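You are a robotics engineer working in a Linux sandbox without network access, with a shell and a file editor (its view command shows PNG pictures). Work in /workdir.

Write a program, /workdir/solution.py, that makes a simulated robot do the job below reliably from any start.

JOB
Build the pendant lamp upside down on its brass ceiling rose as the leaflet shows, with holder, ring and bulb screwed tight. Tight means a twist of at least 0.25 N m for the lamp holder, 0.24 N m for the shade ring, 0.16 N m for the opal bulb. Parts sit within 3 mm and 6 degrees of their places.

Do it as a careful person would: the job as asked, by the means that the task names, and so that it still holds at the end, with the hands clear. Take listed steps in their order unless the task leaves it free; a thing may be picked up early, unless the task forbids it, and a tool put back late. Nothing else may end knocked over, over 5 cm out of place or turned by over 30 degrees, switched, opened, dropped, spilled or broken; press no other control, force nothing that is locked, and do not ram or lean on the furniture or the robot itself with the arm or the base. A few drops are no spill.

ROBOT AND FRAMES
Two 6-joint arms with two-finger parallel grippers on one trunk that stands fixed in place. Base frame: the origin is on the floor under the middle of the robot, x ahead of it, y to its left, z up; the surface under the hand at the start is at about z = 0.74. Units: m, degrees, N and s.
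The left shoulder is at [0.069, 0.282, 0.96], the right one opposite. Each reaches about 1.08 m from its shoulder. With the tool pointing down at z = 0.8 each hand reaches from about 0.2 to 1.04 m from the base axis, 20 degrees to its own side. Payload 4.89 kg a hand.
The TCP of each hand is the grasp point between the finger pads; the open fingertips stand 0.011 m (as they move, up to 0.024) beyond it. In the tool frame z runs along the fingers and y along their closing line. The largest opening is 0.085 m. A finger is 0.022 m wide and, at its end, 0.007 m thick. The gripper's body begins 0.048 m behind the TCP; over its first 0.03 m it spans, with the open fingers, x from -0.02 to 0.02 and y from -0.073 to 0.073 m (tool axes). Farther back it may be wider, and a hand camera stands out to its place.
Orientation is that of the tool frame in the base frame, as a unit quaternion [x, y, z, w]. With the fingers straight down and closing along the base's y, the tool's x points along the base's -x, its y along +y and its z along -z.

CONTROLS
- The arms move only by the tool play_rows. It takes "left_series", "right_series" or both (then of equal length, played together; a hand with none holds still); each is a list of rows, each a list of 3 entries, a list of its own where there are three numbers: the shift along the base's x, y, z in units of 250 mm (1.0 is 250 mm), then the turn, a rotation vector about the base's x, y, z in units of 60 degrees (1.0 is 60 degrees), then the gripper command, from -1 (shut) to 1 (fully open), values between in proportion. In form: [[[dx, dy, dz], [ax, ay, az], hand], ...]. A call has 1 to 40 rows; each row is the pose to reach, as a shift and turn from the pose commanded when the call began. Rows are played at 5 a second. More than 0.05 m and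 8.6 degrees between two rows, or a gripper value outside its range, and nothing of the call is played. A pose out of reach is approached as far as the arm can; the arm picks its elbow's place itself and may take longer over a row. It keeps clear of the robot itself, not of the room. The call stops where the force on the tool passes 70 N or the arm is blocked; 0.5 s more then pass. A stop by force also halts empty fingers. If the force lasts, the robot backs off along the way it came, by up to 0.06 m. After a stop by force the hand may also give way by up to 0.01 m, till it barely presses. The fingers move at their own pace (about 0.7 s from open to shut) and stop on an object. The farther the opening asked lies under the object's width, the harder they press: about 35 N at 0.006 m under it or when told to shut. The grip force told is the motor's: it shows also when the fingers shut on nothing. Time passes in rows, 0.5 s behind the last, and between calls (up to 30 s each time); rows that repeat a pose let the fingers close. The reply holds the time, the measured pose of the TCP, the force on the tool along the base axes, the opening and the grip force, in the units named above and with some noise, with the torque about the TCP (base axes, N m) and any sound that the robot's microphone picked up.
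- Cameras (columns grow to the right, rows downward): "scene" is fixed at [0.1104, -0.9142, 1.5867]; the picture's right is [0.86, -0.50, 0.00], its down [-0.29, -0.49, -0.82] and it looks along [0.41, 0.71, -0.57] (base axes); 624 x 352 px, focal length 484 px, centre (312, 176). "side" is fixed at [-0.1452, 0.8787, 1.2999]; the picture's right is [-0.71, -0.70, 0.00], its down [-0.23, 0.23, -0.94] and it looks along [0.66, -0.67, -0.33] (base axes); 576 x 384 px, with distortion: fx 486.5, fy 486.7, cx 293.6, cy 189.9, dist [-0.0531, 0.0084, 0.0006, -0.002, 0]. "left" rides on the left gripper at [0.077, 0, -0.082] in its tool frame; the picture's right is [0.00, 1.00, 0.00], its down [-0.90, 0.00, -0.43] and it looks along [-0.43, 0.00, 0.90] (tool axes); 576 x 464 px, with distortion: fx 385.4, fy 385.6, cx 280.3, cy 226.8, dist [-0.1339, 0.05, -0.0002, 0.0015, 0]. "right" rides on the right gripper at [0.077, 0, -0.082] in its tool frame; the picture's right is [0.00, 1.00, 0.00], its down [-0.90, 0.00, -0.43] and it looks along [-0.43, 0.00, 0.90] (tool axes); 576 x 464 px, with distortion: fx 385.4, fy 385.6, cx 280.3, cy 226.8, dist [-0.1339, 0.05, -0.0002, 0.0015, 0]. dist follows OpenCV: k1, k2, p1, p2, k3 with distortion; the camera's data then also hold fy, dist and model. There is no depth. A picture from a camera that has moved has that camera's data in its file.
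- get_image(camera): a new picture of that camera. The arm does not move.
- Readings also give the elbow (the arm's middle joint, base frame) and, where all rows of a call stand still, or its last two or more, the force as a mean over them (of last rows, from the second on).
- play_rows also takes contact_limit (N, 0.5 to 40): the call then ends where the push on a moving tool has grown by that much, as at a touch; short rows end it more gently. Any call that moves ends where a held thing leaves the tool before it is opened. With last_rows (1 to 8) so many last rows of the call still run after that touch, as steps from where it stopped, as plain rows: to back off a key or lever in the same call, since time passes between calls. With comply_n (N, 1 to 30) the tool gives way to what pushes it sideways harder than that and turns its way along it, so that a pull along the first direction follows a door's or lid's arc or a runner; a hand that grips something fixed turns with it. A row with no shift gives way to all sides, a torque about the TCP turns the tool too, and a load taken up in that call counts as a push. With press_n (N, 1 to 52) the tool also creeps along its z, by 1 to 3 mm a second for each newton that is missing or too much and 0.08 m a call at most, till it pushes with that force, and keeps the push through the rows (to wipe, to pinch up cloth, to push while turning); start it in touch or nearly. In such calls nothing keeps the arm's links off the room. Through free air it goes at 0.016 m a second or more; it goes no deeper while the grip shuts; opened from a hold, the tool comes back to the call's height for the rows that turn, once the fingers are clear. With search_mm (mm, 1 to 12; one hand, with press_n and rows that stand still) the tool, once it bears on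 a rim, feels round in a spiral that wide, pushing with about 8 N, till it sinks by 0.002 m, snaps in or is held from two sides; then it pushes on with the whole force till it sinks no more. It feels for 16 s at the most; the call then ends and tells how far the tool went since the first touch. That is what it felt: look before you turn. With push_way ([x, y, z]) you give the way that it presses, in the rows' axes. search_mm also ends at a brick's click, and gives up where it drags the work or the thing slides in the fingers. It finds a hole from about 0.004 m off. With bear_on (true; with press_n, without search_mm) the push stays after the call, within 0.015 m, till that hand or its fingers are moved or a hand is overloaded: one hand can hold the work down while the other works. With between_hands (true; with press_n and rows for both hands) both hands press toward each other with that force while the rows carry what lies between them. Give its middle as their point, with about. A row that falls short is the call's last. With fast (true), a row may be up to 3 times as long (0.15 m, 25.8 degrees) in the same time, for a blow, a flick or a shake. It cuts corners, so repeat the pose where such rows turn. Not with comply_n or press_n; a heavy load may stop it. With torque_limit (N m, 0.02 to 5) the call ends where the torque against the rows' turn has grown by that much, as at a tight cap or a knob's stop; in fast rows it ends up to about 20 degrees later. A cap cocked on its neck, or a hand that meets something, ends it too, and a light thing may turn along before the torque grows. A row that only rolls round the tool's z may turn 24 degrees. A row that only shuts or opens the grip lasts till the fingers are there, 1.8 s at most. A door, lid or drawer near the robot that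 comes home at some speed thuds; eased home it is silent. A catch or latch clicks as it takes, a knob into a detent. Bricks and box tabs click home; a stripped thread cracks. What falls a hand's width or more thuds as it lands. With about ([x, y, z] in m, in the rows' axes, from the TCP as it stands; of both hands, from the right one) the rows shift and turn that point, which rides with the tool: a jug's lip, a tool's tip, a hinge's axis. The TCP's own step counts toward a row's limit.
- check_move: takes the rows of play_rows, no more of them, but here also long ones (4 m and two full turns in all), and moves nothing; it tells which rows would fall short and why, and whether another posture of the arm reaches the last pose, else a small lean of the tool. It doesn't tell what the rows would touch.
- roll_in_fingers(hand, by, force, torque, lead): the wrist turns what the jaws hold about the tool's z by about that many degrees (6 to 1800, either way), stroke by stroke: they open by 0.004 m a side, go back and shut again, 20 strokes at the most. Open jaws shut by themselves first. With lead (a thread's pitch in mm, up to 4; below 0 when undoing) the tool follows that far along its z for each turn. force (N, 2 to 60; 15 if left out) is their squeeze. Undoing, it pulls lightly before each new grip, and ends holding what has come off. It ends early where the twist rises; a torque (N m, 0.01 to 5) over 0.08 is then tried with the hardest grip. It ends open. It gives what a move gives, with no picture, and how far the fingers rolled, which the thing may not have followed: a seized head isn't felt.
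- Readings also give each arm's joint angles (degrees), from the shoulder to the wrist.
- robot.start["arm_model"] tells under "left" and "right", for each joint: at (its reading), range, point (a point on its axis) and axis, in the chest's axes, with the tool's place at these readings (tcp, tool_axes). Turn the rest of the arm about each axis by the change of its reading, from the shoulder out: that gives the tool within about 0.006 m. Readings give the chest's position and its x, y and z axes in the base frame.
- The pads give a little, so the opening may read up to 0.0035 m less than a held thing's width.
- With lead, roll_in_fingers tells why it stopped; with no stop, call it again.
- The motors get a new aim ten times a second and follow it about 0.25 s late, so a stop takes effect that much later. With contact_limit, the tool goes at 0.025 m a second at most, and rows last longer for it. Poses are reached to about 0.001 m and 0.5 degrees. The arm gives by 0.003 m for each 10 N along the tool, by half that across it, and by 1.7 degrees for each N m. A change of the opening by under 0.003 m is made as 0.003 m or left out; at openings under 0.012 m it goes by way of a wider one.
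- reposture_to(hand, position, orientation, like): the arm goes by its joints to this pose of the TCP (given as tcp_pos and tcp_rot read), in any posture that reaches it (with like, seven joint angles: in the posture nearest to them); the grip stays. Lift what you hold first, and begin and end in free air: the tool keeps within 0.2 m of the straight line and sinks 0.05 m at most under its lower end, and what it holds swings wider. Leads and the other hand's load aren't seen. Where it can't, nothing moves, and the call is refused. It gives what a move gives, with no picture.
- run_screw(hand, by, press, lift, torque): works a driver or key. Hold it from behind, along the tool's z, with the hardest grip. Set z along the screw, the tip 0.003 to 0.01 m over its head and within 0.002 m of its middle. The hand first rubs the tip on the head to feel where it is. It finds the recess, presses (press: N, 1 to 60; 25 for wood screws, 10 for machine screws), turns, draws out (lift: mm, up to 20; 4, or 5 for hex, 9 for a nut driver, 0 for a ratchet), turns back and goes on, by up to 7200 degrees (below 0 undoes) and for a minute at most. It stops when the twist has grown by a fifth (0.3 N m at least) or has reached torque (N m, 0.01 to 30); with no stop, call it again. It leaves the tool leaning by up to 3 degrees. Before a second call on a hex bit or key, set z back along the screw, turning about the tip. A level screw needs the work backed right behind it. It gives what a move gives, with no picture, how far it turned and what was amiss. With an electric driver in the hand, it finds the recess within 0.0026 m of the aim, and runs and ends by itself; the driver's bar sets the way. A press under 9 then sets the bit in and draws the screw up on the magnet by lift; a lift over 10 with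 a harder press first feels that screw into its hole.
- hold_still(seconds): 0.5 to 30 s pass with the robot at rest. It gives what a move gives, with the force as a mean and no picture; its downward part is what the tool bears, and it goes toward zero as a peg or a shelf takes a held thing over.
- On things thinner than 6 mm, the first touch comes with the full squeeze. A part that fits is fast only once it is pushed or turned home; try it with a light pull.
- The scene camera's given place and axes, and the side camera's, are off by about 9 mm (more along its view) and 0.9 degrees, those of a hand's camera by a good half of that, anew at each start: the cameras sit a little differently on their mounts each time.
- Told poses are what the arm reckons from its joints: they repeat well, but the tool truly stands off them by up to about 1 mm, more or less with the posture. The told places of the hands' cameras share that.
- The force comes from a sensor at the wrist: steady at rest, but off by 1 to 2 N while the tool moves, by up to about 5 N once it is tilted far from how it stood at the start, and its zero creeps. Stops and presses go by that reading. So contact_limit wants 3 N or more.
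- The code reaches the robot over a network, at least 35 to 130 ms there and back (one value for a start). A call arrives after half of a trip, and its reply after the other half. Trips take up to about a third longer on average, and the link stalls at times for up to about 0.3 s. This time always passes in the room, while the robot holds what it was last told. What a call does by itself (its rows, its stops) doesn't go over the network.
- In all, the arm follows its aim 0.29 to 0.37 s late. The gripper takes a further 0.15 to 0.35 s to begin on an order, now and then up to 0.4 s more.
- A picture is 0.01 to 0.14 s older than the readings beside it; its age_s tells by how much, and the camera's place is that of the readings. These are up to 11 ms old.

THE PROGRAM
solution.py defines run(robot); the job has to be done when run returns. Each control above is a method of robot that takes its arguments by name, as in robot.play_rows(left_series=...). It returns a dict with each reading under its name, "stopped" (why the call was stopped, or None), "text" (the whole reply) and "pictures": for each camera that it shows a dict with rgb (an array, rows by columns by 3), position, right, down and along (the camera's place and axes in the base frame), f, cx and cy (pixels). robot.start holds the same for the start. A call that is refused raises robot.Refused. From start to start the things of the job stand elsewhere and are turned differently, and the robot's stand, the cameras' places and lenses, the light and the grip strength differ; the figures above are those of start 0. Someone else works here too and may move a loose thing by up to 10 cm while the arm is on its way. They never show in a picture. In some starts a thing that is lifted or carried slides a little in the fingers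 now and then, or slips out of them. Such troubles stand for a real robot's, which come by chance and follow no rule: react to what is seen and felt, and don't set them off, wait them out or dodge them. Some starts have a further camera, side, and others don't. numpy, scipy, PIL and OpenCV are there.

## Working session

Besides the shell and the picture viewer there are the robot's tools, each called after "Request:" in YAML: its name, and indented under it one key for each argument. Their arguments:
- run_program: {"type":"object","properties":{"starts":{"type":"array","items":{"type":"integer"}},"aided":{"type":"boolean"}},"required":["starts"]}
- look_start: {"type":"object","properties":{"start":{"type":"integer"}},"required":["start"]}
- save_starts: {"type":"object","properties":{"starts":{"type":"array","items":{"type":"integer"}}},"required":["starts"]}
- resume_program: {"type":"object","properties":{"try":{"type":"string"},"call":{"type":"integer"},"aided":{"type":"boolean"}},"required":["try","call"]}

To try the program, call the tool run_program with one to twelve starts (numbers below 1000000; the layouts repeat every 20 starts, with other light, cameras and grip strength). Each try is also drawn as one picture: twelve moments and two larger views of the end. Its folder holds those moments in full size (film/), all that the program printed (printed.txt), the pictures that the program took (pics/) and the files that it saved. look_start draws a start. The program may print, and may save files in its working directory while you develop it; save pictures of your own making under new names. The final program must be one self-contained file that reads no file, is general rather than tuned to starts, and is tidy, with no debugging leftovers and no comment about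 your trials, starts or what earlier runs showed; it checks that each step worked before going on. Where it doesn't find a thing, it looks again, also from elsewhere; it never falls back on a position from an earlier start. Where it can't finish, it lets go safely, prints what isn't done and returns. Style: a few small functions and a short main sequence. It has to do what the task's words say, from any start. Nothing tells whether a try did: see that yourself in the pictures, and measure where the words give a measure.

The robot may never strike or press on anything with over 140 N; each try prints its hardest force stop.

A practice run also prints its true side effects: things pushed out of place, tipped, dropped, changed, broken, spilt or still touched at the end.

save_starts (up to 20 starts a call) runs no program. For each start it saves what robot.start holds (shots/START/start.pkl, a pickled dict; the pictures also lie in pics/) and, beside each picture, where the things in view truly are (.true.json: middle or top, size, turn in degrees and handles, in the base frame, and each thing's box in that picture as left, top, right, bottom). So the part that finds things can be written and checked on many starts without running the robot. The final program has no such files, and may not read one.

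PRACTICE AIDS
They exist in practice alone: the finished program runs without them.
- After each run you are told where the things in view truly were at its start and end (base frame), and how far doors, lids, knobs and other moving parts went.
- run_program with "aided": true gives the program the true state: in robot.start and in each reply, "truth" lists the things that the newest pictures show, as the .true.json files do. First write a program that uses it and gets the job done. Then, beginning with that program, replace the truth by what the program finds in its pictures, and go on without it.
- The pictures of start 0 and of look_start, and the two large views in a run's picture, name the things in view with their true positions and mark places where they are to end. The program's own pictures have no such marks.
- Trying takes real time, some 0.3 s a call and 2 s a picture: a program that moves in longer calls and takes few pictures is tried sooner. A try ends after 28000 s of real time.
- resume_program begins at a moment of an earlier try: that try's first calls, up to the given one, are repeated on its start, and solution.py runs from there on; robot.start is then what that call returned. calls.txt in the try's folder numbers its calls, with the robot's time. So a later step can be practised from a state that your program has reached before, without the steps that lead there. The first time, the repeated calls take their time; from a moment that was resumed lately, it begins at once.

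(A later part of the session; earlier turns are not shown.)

```bash
cd /workdir && ls && wc -l src/*.py tools/*.py && cat mk.sh && cat src/a_shapes.py src/b_view.py
```

```text
__pycache__
last.sh
mk.sh
old
pics
runs
shots
solution.py
src
start0
tmp
tools
tr.sh
  181 src/a_shapes.py
  253 src/b_view.py
  150 src/c_arm.py
  474 src/d_job.py
   10 tools/cache.py
   29 tools/col.py
    5 tools/data.py
   62 tools/dev.py
   14 tools/ed.py
  107 tools/geo.py
   12 tools/lay.py
   33 tools/lib0.py
   12 tools/mont.py
   23 tools/ov.py
   11 tools/rel.py
   10 tools/summ.py
   29 tools/summ2.py
   22 tools/t1.py
   12 tools/t2.py
   22 tools/t3.py
   17 tools/t4.py
    5 tools/t5.py
    6 tools/truth.py
   17 tools/tt.py
   14 tools/tw.py
 1530 total
#!/bin/bash
cd /workdir; cat src/a_*.py src/b_*.py src/c_*.py src/d_*.py "$@" tools/dev.py > solution.py; python3 -m py_compile solution.py
"""Builds the pendant lamp upside down on its ceiling rose."""
from collections import namedtuple
from itertools import product

import cv2
import numpy as np
from scipy.optimize import least_squares
from scipy.spatial import cKDTree
from scipy.spatial.transform import Rotation as Rot

MM = 0.001
TABLE = 0.74
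X, Y, UP = np.eye(3)
DOWN = Rot.from_quat([0, 1, 0, 0])
CAMERA_AT = np.array([0.077, 0, -0.081])
CAMERA_AXES = np.array([[0, 1, 0], [-0.9027, 0, -0.4303], [-0.4303, 0, 0.9027]]).T

# Half sections of the turned parts in mm: radius, height, and 1 where the corner shows as a line
# (-1 where it runs round a square).
SECTIONS = {name: np.array(corners, float) for name, corners in {
    "rose": [(0, 0, 0), (54.6, 0.5, 0), (55.1, 11.7, 1), (45, 15, 0), (33, 17.5, 0), (22, 19, 1),
             (20.1, 21.9, 1), (4.8, 22, 0), (4.8, 97.6, 0), (4.3, 99, 1), (0, 99, 0)],
    "collar": [(5.5, 0, 0), (18, 0.7, 0), (18, 15, 0), (17.2, 16, 1), (5.9, 16, 0), (5.3, 15, 1)],
    "sleeve": [(5.4, 0, 0), (14, 0.8, 0), (14, 33.3, 1), (13.3, 34, 0), (5.9, 34, 0), (5.3, 33.3, 1)],
    "spacer": [(5.3, 0, 0), (11.4, 0.7, 0), (11.5, 12.9, 0), (10.4, 14, 0), (6.2, 14, 0), (5.2, 13, 1)],
    "gallery": [(6, 0, 0), (27, 0, 0), (29, 2, 0), (29.1, 20, 1), (27, 20, 1), (27, 3, 0), (6.3, 3, 1)],
    "holder": [(0, 0, 0), (18.6, 1, 0), (18.6, 20.7, 0), (28, 20.7, 0), (28.1, 24.8, 1), (19.6, 25, 0),
               (19.6, 53.5, 0), (17.6, 56, 0), (14.5, 56, 0), (13.4, 54.8, 1), (13.4, 35.5, 0),
               (3.8, 35.5, 1), (0, 35.5, 0)],
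    "ring": [(20.4, 0, 0), (26, 0.6, 0), (25.9, 14.6, 1), (23, 15, 0), (20.2, 14.2, 1)],
    "gasket": [(20.4, 0, 0), (27.8, 0.2, 0), (28.1, 3.9, 1), (20.2, 3.9, 1)],
    "shade": [(20.5, 0, 0), (40, 0, 0), (58, 6, 0), (73.6, 16.1, 0), (78.8, 27.1, 0), (80.3, 48, 1),
              (76.8, 48, 1), (75.5, 30, 0), (69, 18, 0), (56, 9, 0), (40, 3.7, 0), (20.5, 3.7, 1)],
    "bulb": [(0, 0, 0), (10, 0, 0), (12.6, 0.9, 0), (13.1, 19.6, 1), (13.7, 20, 0), (14.7, 25.2, 0),
             (22.3, 40.5, 0), (23.9, 51.5, 0), (20.3, 63, 0), (12, 71.3, 0), (0, 74.2, 0)],
    "block": [(13.4, 0, 0), (40, 0, -1), (40, 24, -1), (13.5, 24, 1)],
    "board": [(0, 0, 0), (55, 0, 0), (55, 12, 0), (0, 12, 0)],
}.items()}

# How a part is held: the width between the pads, and how high and how far off its axis the fingertips are.
# Its rests are the tilts of its axis, each with the height of its foot, in which it may lie about.
Part = namedtuple("Part", "colour width tips off_axis rests")
PARTS = {
    "rose": Part("brass", 0.0096, 0.060, 0, [(0, 0)]),
    "collar": Part("brass", 0.036, 0.008, 0, [(0, 0), (90, 0.018)]),
    "sleeve": Part("walnut", 0.028, 0.012, 0, [(0, 0), (90, 0.014)]),
    "spacer": Part("black", 0.023, 0.004, 0, [(0, 0), (90, 0.0115)]),
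    "gallery": Part("brass", 0.058, 0.005, 0, [(0, 0), (180, 0.02)]),
    "holder": Part("black", 0.039, 0.031, 0, [(0, 0), (180, 0.056)]),
    "gasket": Part("white", 0.008, -0.001, 0.0235, [(0, 0.015), (0, 0)]),
    "shade": Part("green", 0.0035, 0.030, 0.0773, [(0, 0)]),
    "ring": Part("brass", 0.052, 0.006, 0, [(0, 0)]),
    "bulb": Part("white", 0.0478, 0.035, 0, [(77.4, 0.0128), (0, 0.004)]),
    "block": Part("oak", 0.06, 0.03, 0, [(0, 0)]),
}

# The leaflet's steps. Heights over the table: the mouth that the part's foot has to pass, where the foot
# comes to rest when lowered, and its seat. Screwed parts have a pitch and a least twist.
Step = namedtuple("Step", "kind mouth rest seat pitch twist", defaults=(0, 0))
STEPS = [
    Step("collar", 0.099, 0.022, 0.022),
    Step("sleeve", 0.099, 0.038, 0.038),
    Step("spacer", 0.099, 0.072, 0.072),
    Step("gallery", 0.099, 0.086, 0.086),
    Step("holder", 0.099, 0.0936, 0.089, 0.001, 0.25),
    Step("gasket", 0.145, 0.146, 0.114),
    Step("shade", 0.145, 0.118, 0.118),
    Step("gasket", 0.145, 0.146, 0.122),
    Step("ring", 0.145, 0.137, 0.126, 0.0025, 0.24),
    Step("bulb", 0.145, 0.138, 0.127, 0.0036, 0.16),
]
INTO_BLOCK = Step("bulb", 0.024, 0.008, 0.004)


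def unit(v):
    return v / (np.linalg.norm(v, axis=-1, keepdims=True) + 1e-12)


def turn(axis, degrees):
    return Rot.from_rotvec(unit(np.asarray(axis, float)) * degrees, degrees=True)


def apart(a, b):
    """Distance between two places as seen from above."""
    return np.linalg.norm((np.asarray(a) - b)[..., :2], axis=-1)


def at_height(place, z):
    return np.array([place[0], place[1], z])


def tip_reach(gap):
    """How far the fingertips stand beyond the TCP at this opening."""
    return np.sqrt(0.057 ** 2 - (gap / 2 - 0.006) ** 2) - 0.033


def section_raster(section):
    raster = np.zeros((440, 360), np.uint8)
    cv2.fillPoly(raster, [np.round(section[:, :2] * 4 + [4, 8]).astype(np.int32)], 1)
    raster[:, :4] = raster[:, 4:5]
    return cv2.erode(raster, np.ones((3, 3), np.uint8)) > 0


RASTERS = {name: section_raster(section) for name, section in SECTIONS.items()}


class Body:
    """A turned part: the middle of its foot and the direction of its axis."""

    def __init__(self, kind, foot, axis=UP):
        self.kind, self.foot, self.axis = kind, np.array(foot, float), unit(np.array(axis, float))
        self.radius, self.height = SECTIONS[kind][:, :2].max(0) * MM
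        self.middle = self.along(self.height / 2)
        self.tilt = np.degrees(np.arccos(np.clip(self.axis[2], -1, 1)))
        side = unit(np.cross([0.001, 1, 0.002], self.axis))
        self.frame = np.c_[side, np.cross(self.axis, side), self.axis]
        self.support, self.score, self.view = 0.0, 0.0, None

    def along(self, height):
        return self.foot + self.axis * height

    def moved(self, shift, spin=Rot.identity(), pivot=None):
        pivot = self.middle if pivot is None else pivot
        return Body(self.kind, pivot + shift + spin.apply(self.foot - pivot), spin.apply(self.axis))

    def contains(self, points):
        local = (points - self.foot) @ self.frame * 4 / MM
        rows = np.clip(local[..., 2] + 8.5, 0, 439).astype(int)
        return RASTERS[self.kind][rows, np.minimum(np.hypot(local[..., 0], local[..., 1]) + 4.5, 359).astype(int)]

    def rings(self, count=24):
        """Points round every corner of the section; of the bulb, round its glass alone."""
        angle = np.linspace(0, 2 * np.pi, count, endpoint=False)
        r, z, line = SECTIONS[self.kind].T[:, :, None] * MM
        r = np.where(line < 0, r / np.maximum(abs(np.cos(angle)), abs(np.sin(angle))), r)
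        z = np.maximum(z, 0.02) if self.kind == "bulb" else z
        return self.foot + np.stack([r * np.cos(angle), r * np.sin(angle), z + 0 * angle], -1) @ self.frame.T

    def skin(self, count=24):
        """Points round the middle of every face."""
        rings = self.rings(count)
        return (rings + np.roll(rings, 1, 0)) / 2

    def outline(self, eye):
        """Points and tangents of the lines that the part shows toward the eye, hidden ones included."""
        local = (eye - self.foot) @ self.frame / MM
        away, bearing = np.hypot(*local[:2]), np.arctan2(local[1], local[0])
        section = SECTIONS[self.kind]
        steps = np.roll(section, -1, 0) - section

        def faces(i, angle):
            return steps[i, 1] * (away * np.cos(angle - bearing) - section[i, 0]) > steps[i, 0] * (local[2] - section[i, 1])

        found = []
        for i, ((r, z, line), (dr, dz, _)) in enumerate(zip(section, steps)):
            if line < 0:
                continue
            angle = np.linspace(0, 2 * np.pi, int(20 + 3 * r), endpoint=False)
            before, after = faces(i - 1, angle), faces(i, angle)
            found += [(r, z, a, 0, 0, 1) for a in angle[(before != after) | (before & (line > 0))] if r > 0]
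            grazing = (dr * (local[2] - z) / dz + r) / away if dz else 2
            if abs(grazing) < 1 and r + r + dr > 0:
                count = max(1, int(np.hypot(dr, dz) / 2))
                found += [(r + t * dr, z + t * dz, bearing + side * np.arccos(grazing), dr, dz, 0)
                          for t in (np.arange(count) + 0.5) / count for side in (1, -1)]
        r, z, angle, dr, dz, around = np.array(found).T
        c, s = np.cos(angle), np.sin(angle)
        points = self.foot + np.c_[r * c, r * s, z] * MM @ self.frame.T
        return points, unit(np.c_[dr * c - around * s, dr * s + around * c, dz]) @ self.frame.T


def resting(kind, count=None):
    """A part in each of the first so many of its rests, pointing all ways."""
    return [Body(kind, UP * (TABLE + z), (turn(UP, yaw) * turn(Y, tilt)).apply(UP))
            for tilt, z in PARTS[kind].rests[:count] for yaw in range(0, 360, 20 if tilt % 180 else 360)]


def cloud(bodies):
    return np.vstack([points.reshape(-1, 3) for body in bodies for points in (body.rings(64), body.skin(64), body.foot)])


class View:
    """A picture of a hand camera. The mount is the camera's shift and turn from its told place."""

    def __init__(self, picture, tcp, gap, mount, grey=None):
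        self.picture, self.tcp, self.gap = picture, np.array(tcp), gap
        self.told = Rot.from_matrix(np.c_[picture["right"], picture["down"], picture["along"]]).as_matrix()
        self.tool = Rot.from_matrix(self.told @ CAMERA_AXES.T)
        self.set_mount(mount)
        self.tones = cv2.GaussianBlur(np.sqrt(picture["rgb"].astype(np.float32) + 4), (0, 0), 0.8)
        self.slopes = np.stack(np.gradient(self.tones, axis=(1, 0)), -1)
        self.open = self.past_fingers(1.2 * MM if mount.any() else 7 * MM)
        self.grey = np.median(self.tones[self.open], axis=0) if grey is None else grey
        self.colours = self.sort_colours()

    def set_mount(self, mount):
        self.axes = self.told @ Rot.from_rotvec(mount[3:]).as_matrix()
        self.eye = self.tcp + self.tool.apply(CAMERA_AT) + self.told @ mount[:3]

    def sort_colours(self):
        """A mask for each material, by its colour against the table's grey."""
        red, green, blue = np.moveaxis(2 * np.log(self.tones / self.grey), 2, 0)
        light, ruddy, yellow = (red + green + blue) / 3, red - green, green - blue
        cold = ruddy < -0.14
        warm = ~cold & ((ruddy + yellow > 0.28) | (yellow > 0.2))
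        masks = {"green": cold, "brass": warm & (yellow > 1.85 * ruddy),
                 "oak": warm & (yellow < 1.85 * ruddy) & (light > -0.7),
                 "walnut": warm & (yellow < 1.25 * ruddy) & (light < -0.15),
                 "black": ~warm & ~cold & (light < -0.55), "white": ~warm & ~cold & (light > 0.28)}
        return {name: mask & self.open for name, mask in masks.items()}

    def past_fingers(self, margin):
        """The mask of the pixels that the gripper doesn't hide."""
        mask = np.ones(self.tones.shape[:2], np.uint8)
        pad, tip = self.gap / 2 - margin, tip_reach(self.gap) + margin
        finger = (0.011, [(pad, tip), (pad + 0.013 + 2 * margin, tip), (pad, tip - 0.04), (pad + 0.019 + 2 * margin, tip - 0.04)])
        links = (0.016, [(pad + 0.001, tip - 0.039), (pad + 0.034 + 2 * margin, tip - 0.043), (0.075, -0.05), (min(pad + 0.001, 0.02), -0.05)])
        for side in (1, -1):
            for half, corners in (finger, links):
                box = [(x, side * y, z) for y, z in corners for x in (half + margin, -half - margin)]
                pixels = self.project(self.tcp + self.tool.apply(box)).astype(np.int32)
                cv2.fillConvexPoly(mask, cv2.convexHull(pixels), 0)
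        mask[:3] = mask[-3:] = mask[:, :3] = mask[:, -3:] = 0
        return mask > 0

    def project(self, points):
        p = self.picture
        local = (points - self.eye) @ self.axes
        x, y = np.moveaxis(local[..., :2] / np.maximum(local[..., 2:], 0.005), -1, 0)
        k1, k2, p1, p2, k3 = p.get("dist", np.zeros(5))
        r = np.minimum(x * x + y * y, 1.5)
        gain = 1 + r * (k1 + r * (k2 + r * k3))
        u = x * gain + 2 * p1 * x * y + p2 * (r + 2 * x * x)
        v = y * gain + p1 * (r + 2 * y * y) + 2 * p2 * x * y
        return np.stack([u * p["f"] + p["cx"], v * p.get("fy", p["f"]) + p["cy"]], -1)

    def nudge(self, point, pixels):
        """The level shift that moves a point by so many pixels."""
        rates = (self.project(point + MM * np.array([X, Y])) - self.project(point)) / MM
        return np.r_[np.linalg.lstsq(rates.T, pixels, rcond=None)[0], 0]

    def ground(self, pixel, z):
        """The place at this height that a pixel shows."""
        p = self.picture
        ray = self.axes @ [(pixel[0] - p["cx"]) / p["f"], (pixel[1] - p["cy"]) / p["f"], 1]
        place = self.eye + ray * (z - self.eye[2]) / min(ray[2], -0.1)
        return place + self.nudge(place, pixel - self.project(place))

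    def shadow(self, body):
        """The mask of the pixels that a part covers."""
        mask, rings = np.zeros(self.open.shape, np.uint8), np.round(self.project(body.rings()) * 8).astype(np.int32)
        quads = np.stack([rings, np.roll(rings, 1, 0), np.roll(rings, (1, 1), (0, 1)), np.roll(rings, 1, 1)], 2)
        for quad in quads.reshape(-1, 4, 2):
            cv2.fillConvexPoly(mask, quad, 1, shift=3)
        return (mask > 0) & self.open

    def shows(self, body):
        """The share of a part that lies in the picture, clear of the fingers."""
        return read(self.open, self.project(body.rings())).mean()

    def sees(self, points, solids):
        """Which points are hidden neither by the gripper nor by these parts."""
        rays = points[:, None] + unit(self.eye - points)[:, None] * np.r_[1:30:0.7, 30:160:1.5][:, None] * MM
        seen = read(self.open, self.project(points))
        for solid in solids:
            seen[seen] = ~solid.contains(rays[seen]).any(1)
        return seen

    def paint(self, body, others=()):
        """The share of a part's visible faces that has its colour."""
        skin = body.skin()
        pixels = self.project(skin)
        areas = abs(np.linalg.det(np.stack([pixels - self.project(body.rings()), pixels - np.roll(pixels, 1, 1)], -1)))
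        areas *= self.sees(skin.reshape(-1, 3), [body, *others]).reshape(areas.shape)
        return (areas * read(self.colours[PARTS[body.kind].colour], pixels)).sum() / max(areas.sum(), 1)

    def lines(self, body, others=()):
        """The visible points of a part's outline, their pixels, and the outline's normals there."""
        points, tangents = body.outline(self.eye)
        seen = self.sees(points, [body, *others])
        points, pixels = points[seen], self.project(points[seen])
        ahead = unit(self.project(points + 0.1 * MM * tangents[seen]) - pixels)
        return points, pixels, ahead[:, ::-1] * [1, -1]

    def edges(self, pixels, normals, width):
        """Along each normal: how many pixels off the likeliest edge lies, and a weight for it."""
        if not len(pixels):
            return np.zeros(0), np.zeros(0)
        offsets = np.arange(-width - 1, width + 1.01, 0.25)
        spots = (pixels[:, None] + normals[:, None] * offsets[:, None]).astype(np.float32)
        tones = cv2.remap(self.tones, spots[..., 0], spots[..., 1], cv2.INTER_CUBIC, borderMode=cv2.BORDER_REPLICATE)
        rise = np.linalg.norm(tones[:, 4:] - tones[:, :-4], axis=2)
        before, here, after, offsets = rise[:, :-2], rise[:, 1:-1], rise[:, 2:], offsets[3:-3]
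        peaks = (here >= before) & (here > after)
        best = np.arange(len(pixels)), (peaks * here * np.exp(-(offsets / width) ** 2)).argmax(1)
        fine = 0.125 * (before - after)[best] / np.minimum((before - 2 * here + after)[best], -1e-6)
        return offsets[best[1]] + fine * peaks[best], np.clip(here[best] / 0.4 - 0.25, 0, 1) * peaks[best]

    def pull(self, points, normals, pivot):
        """Pixels along the normals for each unit of shift and of turn about the pivot."""
        rates = (self.project(points[:, None] + 1e-5 * np.eye(3)) - self.project(points)[:, None]) / 1e-5
        across = (rates * normals[:, None]).sum(2)
        return np.c_[across, np.cross(points - pivot, across)]


def read(image, pixels):
    """The image's values at these pixels, or at the nearest of its border."""
    columns = np.clip(pixels[..., 0] + 0.5, 0, image.shape[1] - 1).astype(int)
    return image[np.clip(pixels[..., 1] + 0.5, 0, image.shape[0] - 1).astype(int), columns]


def freedoms(shifts=(), turns=()):
    """Ways in which a part may be off, one to a row, each as long as is likely (m, degrees)."""
    return np.array([np.r_[s, 0, 0, 0] for s in shifts] + [np.r_[0, 0, 0, np.radians(t)] for t in turns])


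def slide(view, body, first, second, others=()):
    """Shifts a part by up to these two vectors to where its outline best meets the picture's edges."""
    points, pixels, normals = view.lines(body, others)
    if len(points) < 10:
        return body
    keep = slice(None, None, 1 + len(points) // 150)
    moves = [view.project(points[keep] + way) - pixels[keep] for way in (first, second)]
    counts = [2 * int(min(np.linalg.norm(m, axis=1).mean() / 1.3, 22)) + 3 for m in moves]
    a, b = (g.ravel() for g in np.meshgrid(*[np.linspace(-1, 1, n) for n in counts]))
    slopes = read(view.slopes, pixels[keep] + a[:, None, None] * moves[0] + b[:, None, None] * moves[1])
    across, along = (np.linalg.norm(np.einsum("gpcd,pd->gpc", slopes, n), axis=2)
                     for n in (normals[keep], normals[keep, ::-1] * [1, -1]))
    best = np.tanh(np.maximum(across - along, 0) / 0.7).mean(1).argmax()
    return body.moved(a[best] * first + b[best] * second)


def fit(view, body, ways, others=()):
    """Moves a part in the given ways onto the edges; its support is the share of its outline found."""
    widths = (3, 2, 1.5, 1.5)
    if body.kind == "shade":  # so large that the least tilt shows
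        ways, widths = np.r_[ways, freedoms([UP * MM], [X, Y])], (8, 5, 3, 2, 1.5)
    total, support = np.zeros(len(ways)), 0.0
    for width in widths:
        points, pixels, normals = view.lines(body, others)
        if len(points) < 20:
            return body.moved(0)
        rates, step = view.pull(points, normals, body.middle) @ ways.T, 0 * total
        offsets, strength = view.edges(pixels, normals, width)
        for _ in range(4):
            weighted = rates.T * strength / (1 + ((offsets - rates @ step) / (0.3 * width)) ** 2)
            step = np.linalg.solve(weighted @ rates + np.eye(len(ways)), weighted @ offsets - total)
        total, twist = total + step, step @ ways
        body = body.moved(twist[:3], Rot.from_rotvec(twist[3:]))
        support = np.mean(strength * (abs(offsets - rates @ step) < 0.9))
    body.support, body.view = support, view
    return body


def overlap(a, b):
    return np.count_nonzero(a & b) / max(np.count_nonzero(a | b), 1)


def cover(view, body, centre):
    """Shifts a part, level, till the middle of its shadow lies on a pixel."""
    body = body.moved(view.ground(centre, body.middle[2]) - body.middle)
    for _ in range(2):
        sums = cv2.moments(view.shadow(body).view(np.uint8))
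        if sums["m00"]:
            body = body.moved(view.nudge(body.middle, centre - np.array([sums["m10"], sums["m01"]]) / sums["m00"]))
    return body


def refine(view, body, reach, others=()):
    """A resting part, moved onto its edges in the picture."""
    new = fit(view, slide(view, body, X * reach, Y * reach, others), freedoms([X * 0.01, Y * 0.01], [UP * 10]), others)
    level = Body(body.kind, at_height(new.foot, body.foot[2]), body.axis if body.kind == "shade" else new.axis)
    level.support, level.view = new.support, view
    return level


def sightings(view, poses):
    """The patches of a part's colour that have its shape too, as parts scored by how well they match."""
    _, labels, stats, centres = cv2.connectedComponentsWithStats(view.colours[PARTS[poses[0].kind].colour].view(np.uint8))
    for label in np.flatnonzero(stats[1:, 4] > 60) + 1:
        place = view.ground(centres[label], poses[0].middle[2])
        across = np.ptp(view.project(poses[0].moved(place - poses[0].middle).rings()), axis=(0, 1)).max()
        if not 0.55 < stats[label, 2:4].max() / across < 1.6:
            continue
        patch = labels == label
        body = max((cover(view, pose, centres[label]) for pose in poses), key=lambda b: overlap(view.shadow(b), patch))
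        if overlap(view.shadow(body), patch) > 0.35:
            body = refine(view, body, 4 * MM)
            body.score = body.support * overlap(view.shadow(body), patch) * view.shows(body)
            yield body


def landmarks(views, kinds, rests=1):
    """The sightings in these pictures in groups, one for each thing, the surest first."""
    groups = []
    for body in sorted((b for view in views for kind in kinds for b in sightings(view, resting(kind, rests))), key=lambda b: -b.score):
        near = [group for group in groups if apart(group[0].middle, body.middle) < max(group[0].radius, 0.025)]
        if body.score > 0.3 and not near:
            groups.append([body])
        elif body.score > 0.3 and near[0][0].kind == body.kind:
            near[0].append(body)
    return sorted(groups, key=lambda group: -sum(body.score ** 2 for body in group))


def solve_mount(views, groups):
    """The camera's mount with which each thing shows at one place from all sides, the things, and the usual miss."""
    seen = [(i, b.view, b.along(0.015), b.view.project(b.along(0.015))) for i, group in enumerate(groups) for b in group]

    def misses(guess):
        for view in views:
            view.set_mount(guess[:6])
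        places = guess[6:].reshape(-1, 2)
        pixels = [view.project(at_height(places[i], point[2])) - pixel for i, view, point, pixel in seen]
        return np.concatenate([guess[:6] * 30] + pixels)

    first = np.concatenate([np.zeros(6)] + [group[0].foot[:2] for group in groups])
    best = least_squares(misses, first, loss="soft_l1", f_scale=0.3, x_scale=MM).x
    things = [group[0].moved(at_height(place - group[0].foot[:2], 0)) for group, place in zip(groups, best[6:].reshape(-1, 2))]
    return best[:6], things, np.percentile(abs(misses(best)), 80)


def calibrate(views):
    """The mount from the things in these pictures, or None where they don't agree on one."""
    groups = [group for group in landmarks(views, set(PARTS) - {"bulb"}) if group[0].score > 0.45]
    for reach in (4 * MM, 2 * MM, 0):
        if not groups:
            return None
        mount, things, miss = solve_mount(views, groups)
        if reach:
            groups = [[refine(view, thing, reach) for view in views if view.shows(thing) > 0.6] for thing in things]
            groups = list(filter(None, ([body for body in group if body.support > 0.6] for group in groups)))
    return mount if miss < 0.7 and len({body.view for group in groups for body in group}) >= len(views) - 1 else None
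```

```bash
cd /workdir && cat src/c_arm.py
```

```text
class Trouble(Exception):
    """A step didn't work."""


def need(condition, complaint):
    if not condition:
        raise Trouble(complaint)


class Arm:
    """One arm, moved by absolute poses of its TCP. What it holds is a part in the tool's frame."""

    def __init__(self, robot, side):
        self.robot, self.side, self.sign = robot, side, 1 if side == "left" else -1
        self.mount, self.grey, self.held = np.zeros(6), None, None
        self.note(robot.start)
        self.aim, self.aim_rot, self.opening = self.pos, self.rot, self.gap
        self.shoulder = np.add(robot.start["arm_model"][side]["point"][0], robot.start["chest position"])
        self.home = self.shoulder + [0.42, 0.06 * self.sign, 0.12]

    def note(self, reply):
        def reading(name):
            return np.array(reply[f"{self.side}_{name}"], float)
        self.reply = reply
        self.pos, self.rot = reading("tcp_pos"), Rot.from_quat(reading("tcp_rot"))
        self.force, self.torque = reading("wrist_force"), reading("ft_torque")
        self.gap, self.squeeze = float(reading("finger_gap")), float(reading("grip_force"))
        self.wrist = self.sign * reading("joint angles")[-1]

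    def posture(self, pos, rot):
        """How far a pose stretches the two long links, and how far it turns the wrist to the left."""
        back, _, ahead = rot.as_matrix().T
        centre = pos - 0.242 * ahead - self.shoulder
        bearing = np.arctan2(centre[1], centre[0]) + self.sign * np.arcsin(0.133 / max(apart(centre, 0), 0.14))
        across = np.array([-np.sin(bearing), np.cos(bearing), 0])
        link = unit(np.cross(ahead, across))
        wrist = np.arctan2(np.cross(link, back) @ ahead, -link @ back)
        return np.linalg.norm(np.cross(centre - 0.1 * link, across)), np.degrees(wrist)

    def strain(self, pos, rot):
        """How awkward a pose is; 100 and more where it is out of reach."""
        stretch, wrist = self.posture(pos, rot)
        return stretch + 100 * max(stretch - 0.785, 0) + (wrist / 120) ** 2 + 100 * (stretch > 0.808 or abs(wrist) > 168)

    def in_reach(self, pos, rot):
        """This place, drawn toward the shoulder as far as need be."""
        inward = unit(at_height(self.shoulder - pos, 0))
        return pos + inward * 1.1 * max(self.posture(pos, rot)[0] - 0.8, 0)

    def play(self, steps, **options):
        """Plays (shift, turn in degrees) rows from the aimed pose; tells whether all were played."""
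        grip = float(np.clip(self.opening / 0.0425 - 1, -1, 1))
        rows = [[(shift / 0.25).tolist(), (spin / 60).tolist(), grip] for shift, spin in steps]
        self.note(self.robot.play_rows(**{f"{self.side}_series": rows}, **options))
        self.aim, self.aim_rot = self.aim + steps[-1][0], Rot.from_rotvec(steps[-1][1], degrees=True) * self.aim_rot
        strayed = np.linalg.norm(self.aim - self.pos) > 1.5 * MM or (self.aim_rot * self.rot.inv()).magnitude() > 0.02
        if self.reply["stopped"] or (strayed and np.linalg.norm(self.force) < 3):
            self.aim, self.aim_rot = self.pos, self.rot
        elif "press_n" in options:
            self.aim = self.pos - UP * (1 + 0.3 * self.force[2]) * MM
        return not self.reply["stopped"]

    def go(self, pos, rot=None, speed=0.2, **options):
        """Goes straight to a pose. With a contact limit, it tells whether it went all the way."""
        rot = self.aim_rot if rot is None else rot
        while True:
            shift, spin = pos - self.aim, (rot * self.aim_rot.inv()).as_rotvec(degrees=True)
            count = int(max(np.linalg.norm(shift) / speed, np.linalg.norm(spin) / 40) * 5) + 1
            done = self.play([(shift * i / count, spin * i / count) for i in range(1, min(count, 40) + 1)], **options)
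            need(done or options, f"the {self.side} arm {self.reply['stopped']}")
            if count <= 40 or not done:
                return done

    def rise(self, z):
        """Goes up to a height, straight as far as the arm reaches."""
        heights = np.linspace(self.aim[2], z, int(abs(z - self.aim[2]) / 0.025) + 2)[1:]
        if z > self.aim[2] + MM:
            way = [(self.in_reach(at_height(self.aim, height), self.aim_rot) - self.aim, np.zeros(3)) for height in heights]
            need(self.play(way), f"the {self.side} arm {self.reply['stopped']}")

    def settle(self, pos, rot):
        """Goes to a pose and takes out what the joints' friction leaves."""
        self.go(pos, rot, speed=0.08)
        for _ in range(3):
            if apart(pos, self.pos) < 0.25 * MM:
                break
            self.go(self.aim + 0.8 * at_height(pos - self.pos, 0))
        need(apart(pos, self.pos) < 2.5 * MM, f"the {self.side} arm falls short")

    def touch_down(self, z):
        """Lowers the TCP toward a height till it meets something; tells whether it got there."""
        return self.go(at_height(self.aim, z), speed=0.015, contact_limit=4)

    def spin(self, degrees, pace=20, **options):
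        """Turns the tool to the left about its own axis."""
        count, axis = int(abs(degrees) / pace) + 1, -self.aim_rot.apply(UP)
        return self.play([(np.zeros(3), axis * degrees * i / count) for i in range(1, count + 1)], **options)

    def stay(self, rows=1, **options):
        return self.play([(np.zeros(3), np.zeros(3))] * rows, **options)

    def open(self, opening):
        self.opening, self.held = opening, None
        self.stay()
        self.aim, self.aim_rot = self.pos, self.rot

    def shut_on(self, kind):
        """Shuts the fingers on a part, on the bulb no harder than need be, and waits till they press."""
        for opening in PARTS[kind].width - np.array([4.5, 7.6, 10.7]) * MM if kind == "bulb" else (0, 0):
            self.opening = opening
            self.stay()
            self.stay(3)
            if self.squeeze > 13:
                break
        need(self.grips(kind), f"the fingers didn't get hold of the {kind}")

    def grips(self, kind):
        return self.squeeze > 8 and self.gap > 1.5 * MM and abs(self.gap - PARTS[kind].width) < 5 * MM

    def load(self):
        """What it holds, in the base frame."""
        return self.held.moved(self.pos, self.rot, np.zeros(3))

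    def look(self):
        picture = self.robot.get_image(camera=self.side)["pictures"][self.side]
        view = View(picture, self.pos, self.gap, self.mount, self.grey)
        self.grey = view.grey
        return view


def obstacles(bodies, floor=0):
    """A search tree of points on these parts and in the space under them, down to a floor."""
    points = cloud(bodies)
    points = np.vstack([points - UP * drop for drop in np.arange(0, 0.17, 0.006)])
    points = np.r_[points[points[:, 2] > max(floor, TABLE)], [-UP]]
    return cKDTree(np.unique(np.round(points / (2 * MM)), axis=0) * 2 * MM)


def crowding(tree, pos, rot, gap):
    """How near the hand, as a set of balls, comes to the table and to the points in this tree."""
    pad, tip = gap / 2, tip_reach(gap)
    finger = [(x, pad + 0.004, tip - z, 0.0045 + z / 12) for x in (-0.007, 0.007) for z in (0.004, 0.014, 0.026)]
    finger += [(0, pad + 0.02, tip - 0.058, 0.019), (0, 0.054, -0.072, 0.019)]
    trunk = [(0, 0, -0.07, 0.022), (0.082, 0, -0.098, 0.022), (-0.045, 0, -0.1, 0.022)]
    balls = np.r_[finger, np.multiply(finger, [1, -1, 1, 1]), trunk, [(0, 0, z, 0.042) for z in (-0.13, -0.165, -0.2, -0.242)]]
    centres, radii = pos + rot.apply(balls[:, :3]), balls[:, 3]
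    room = np.minimum(tree.query(centres)[0], np.where(radii > 0.01, centres[:, 2] - TABLE, 1)) - radii
    return np.sum(40 * np.maximum(0.012 + radii / 2 - room, 0) + 1000 * np.maximum(0.002 + radii / 8 - room, 0))
```

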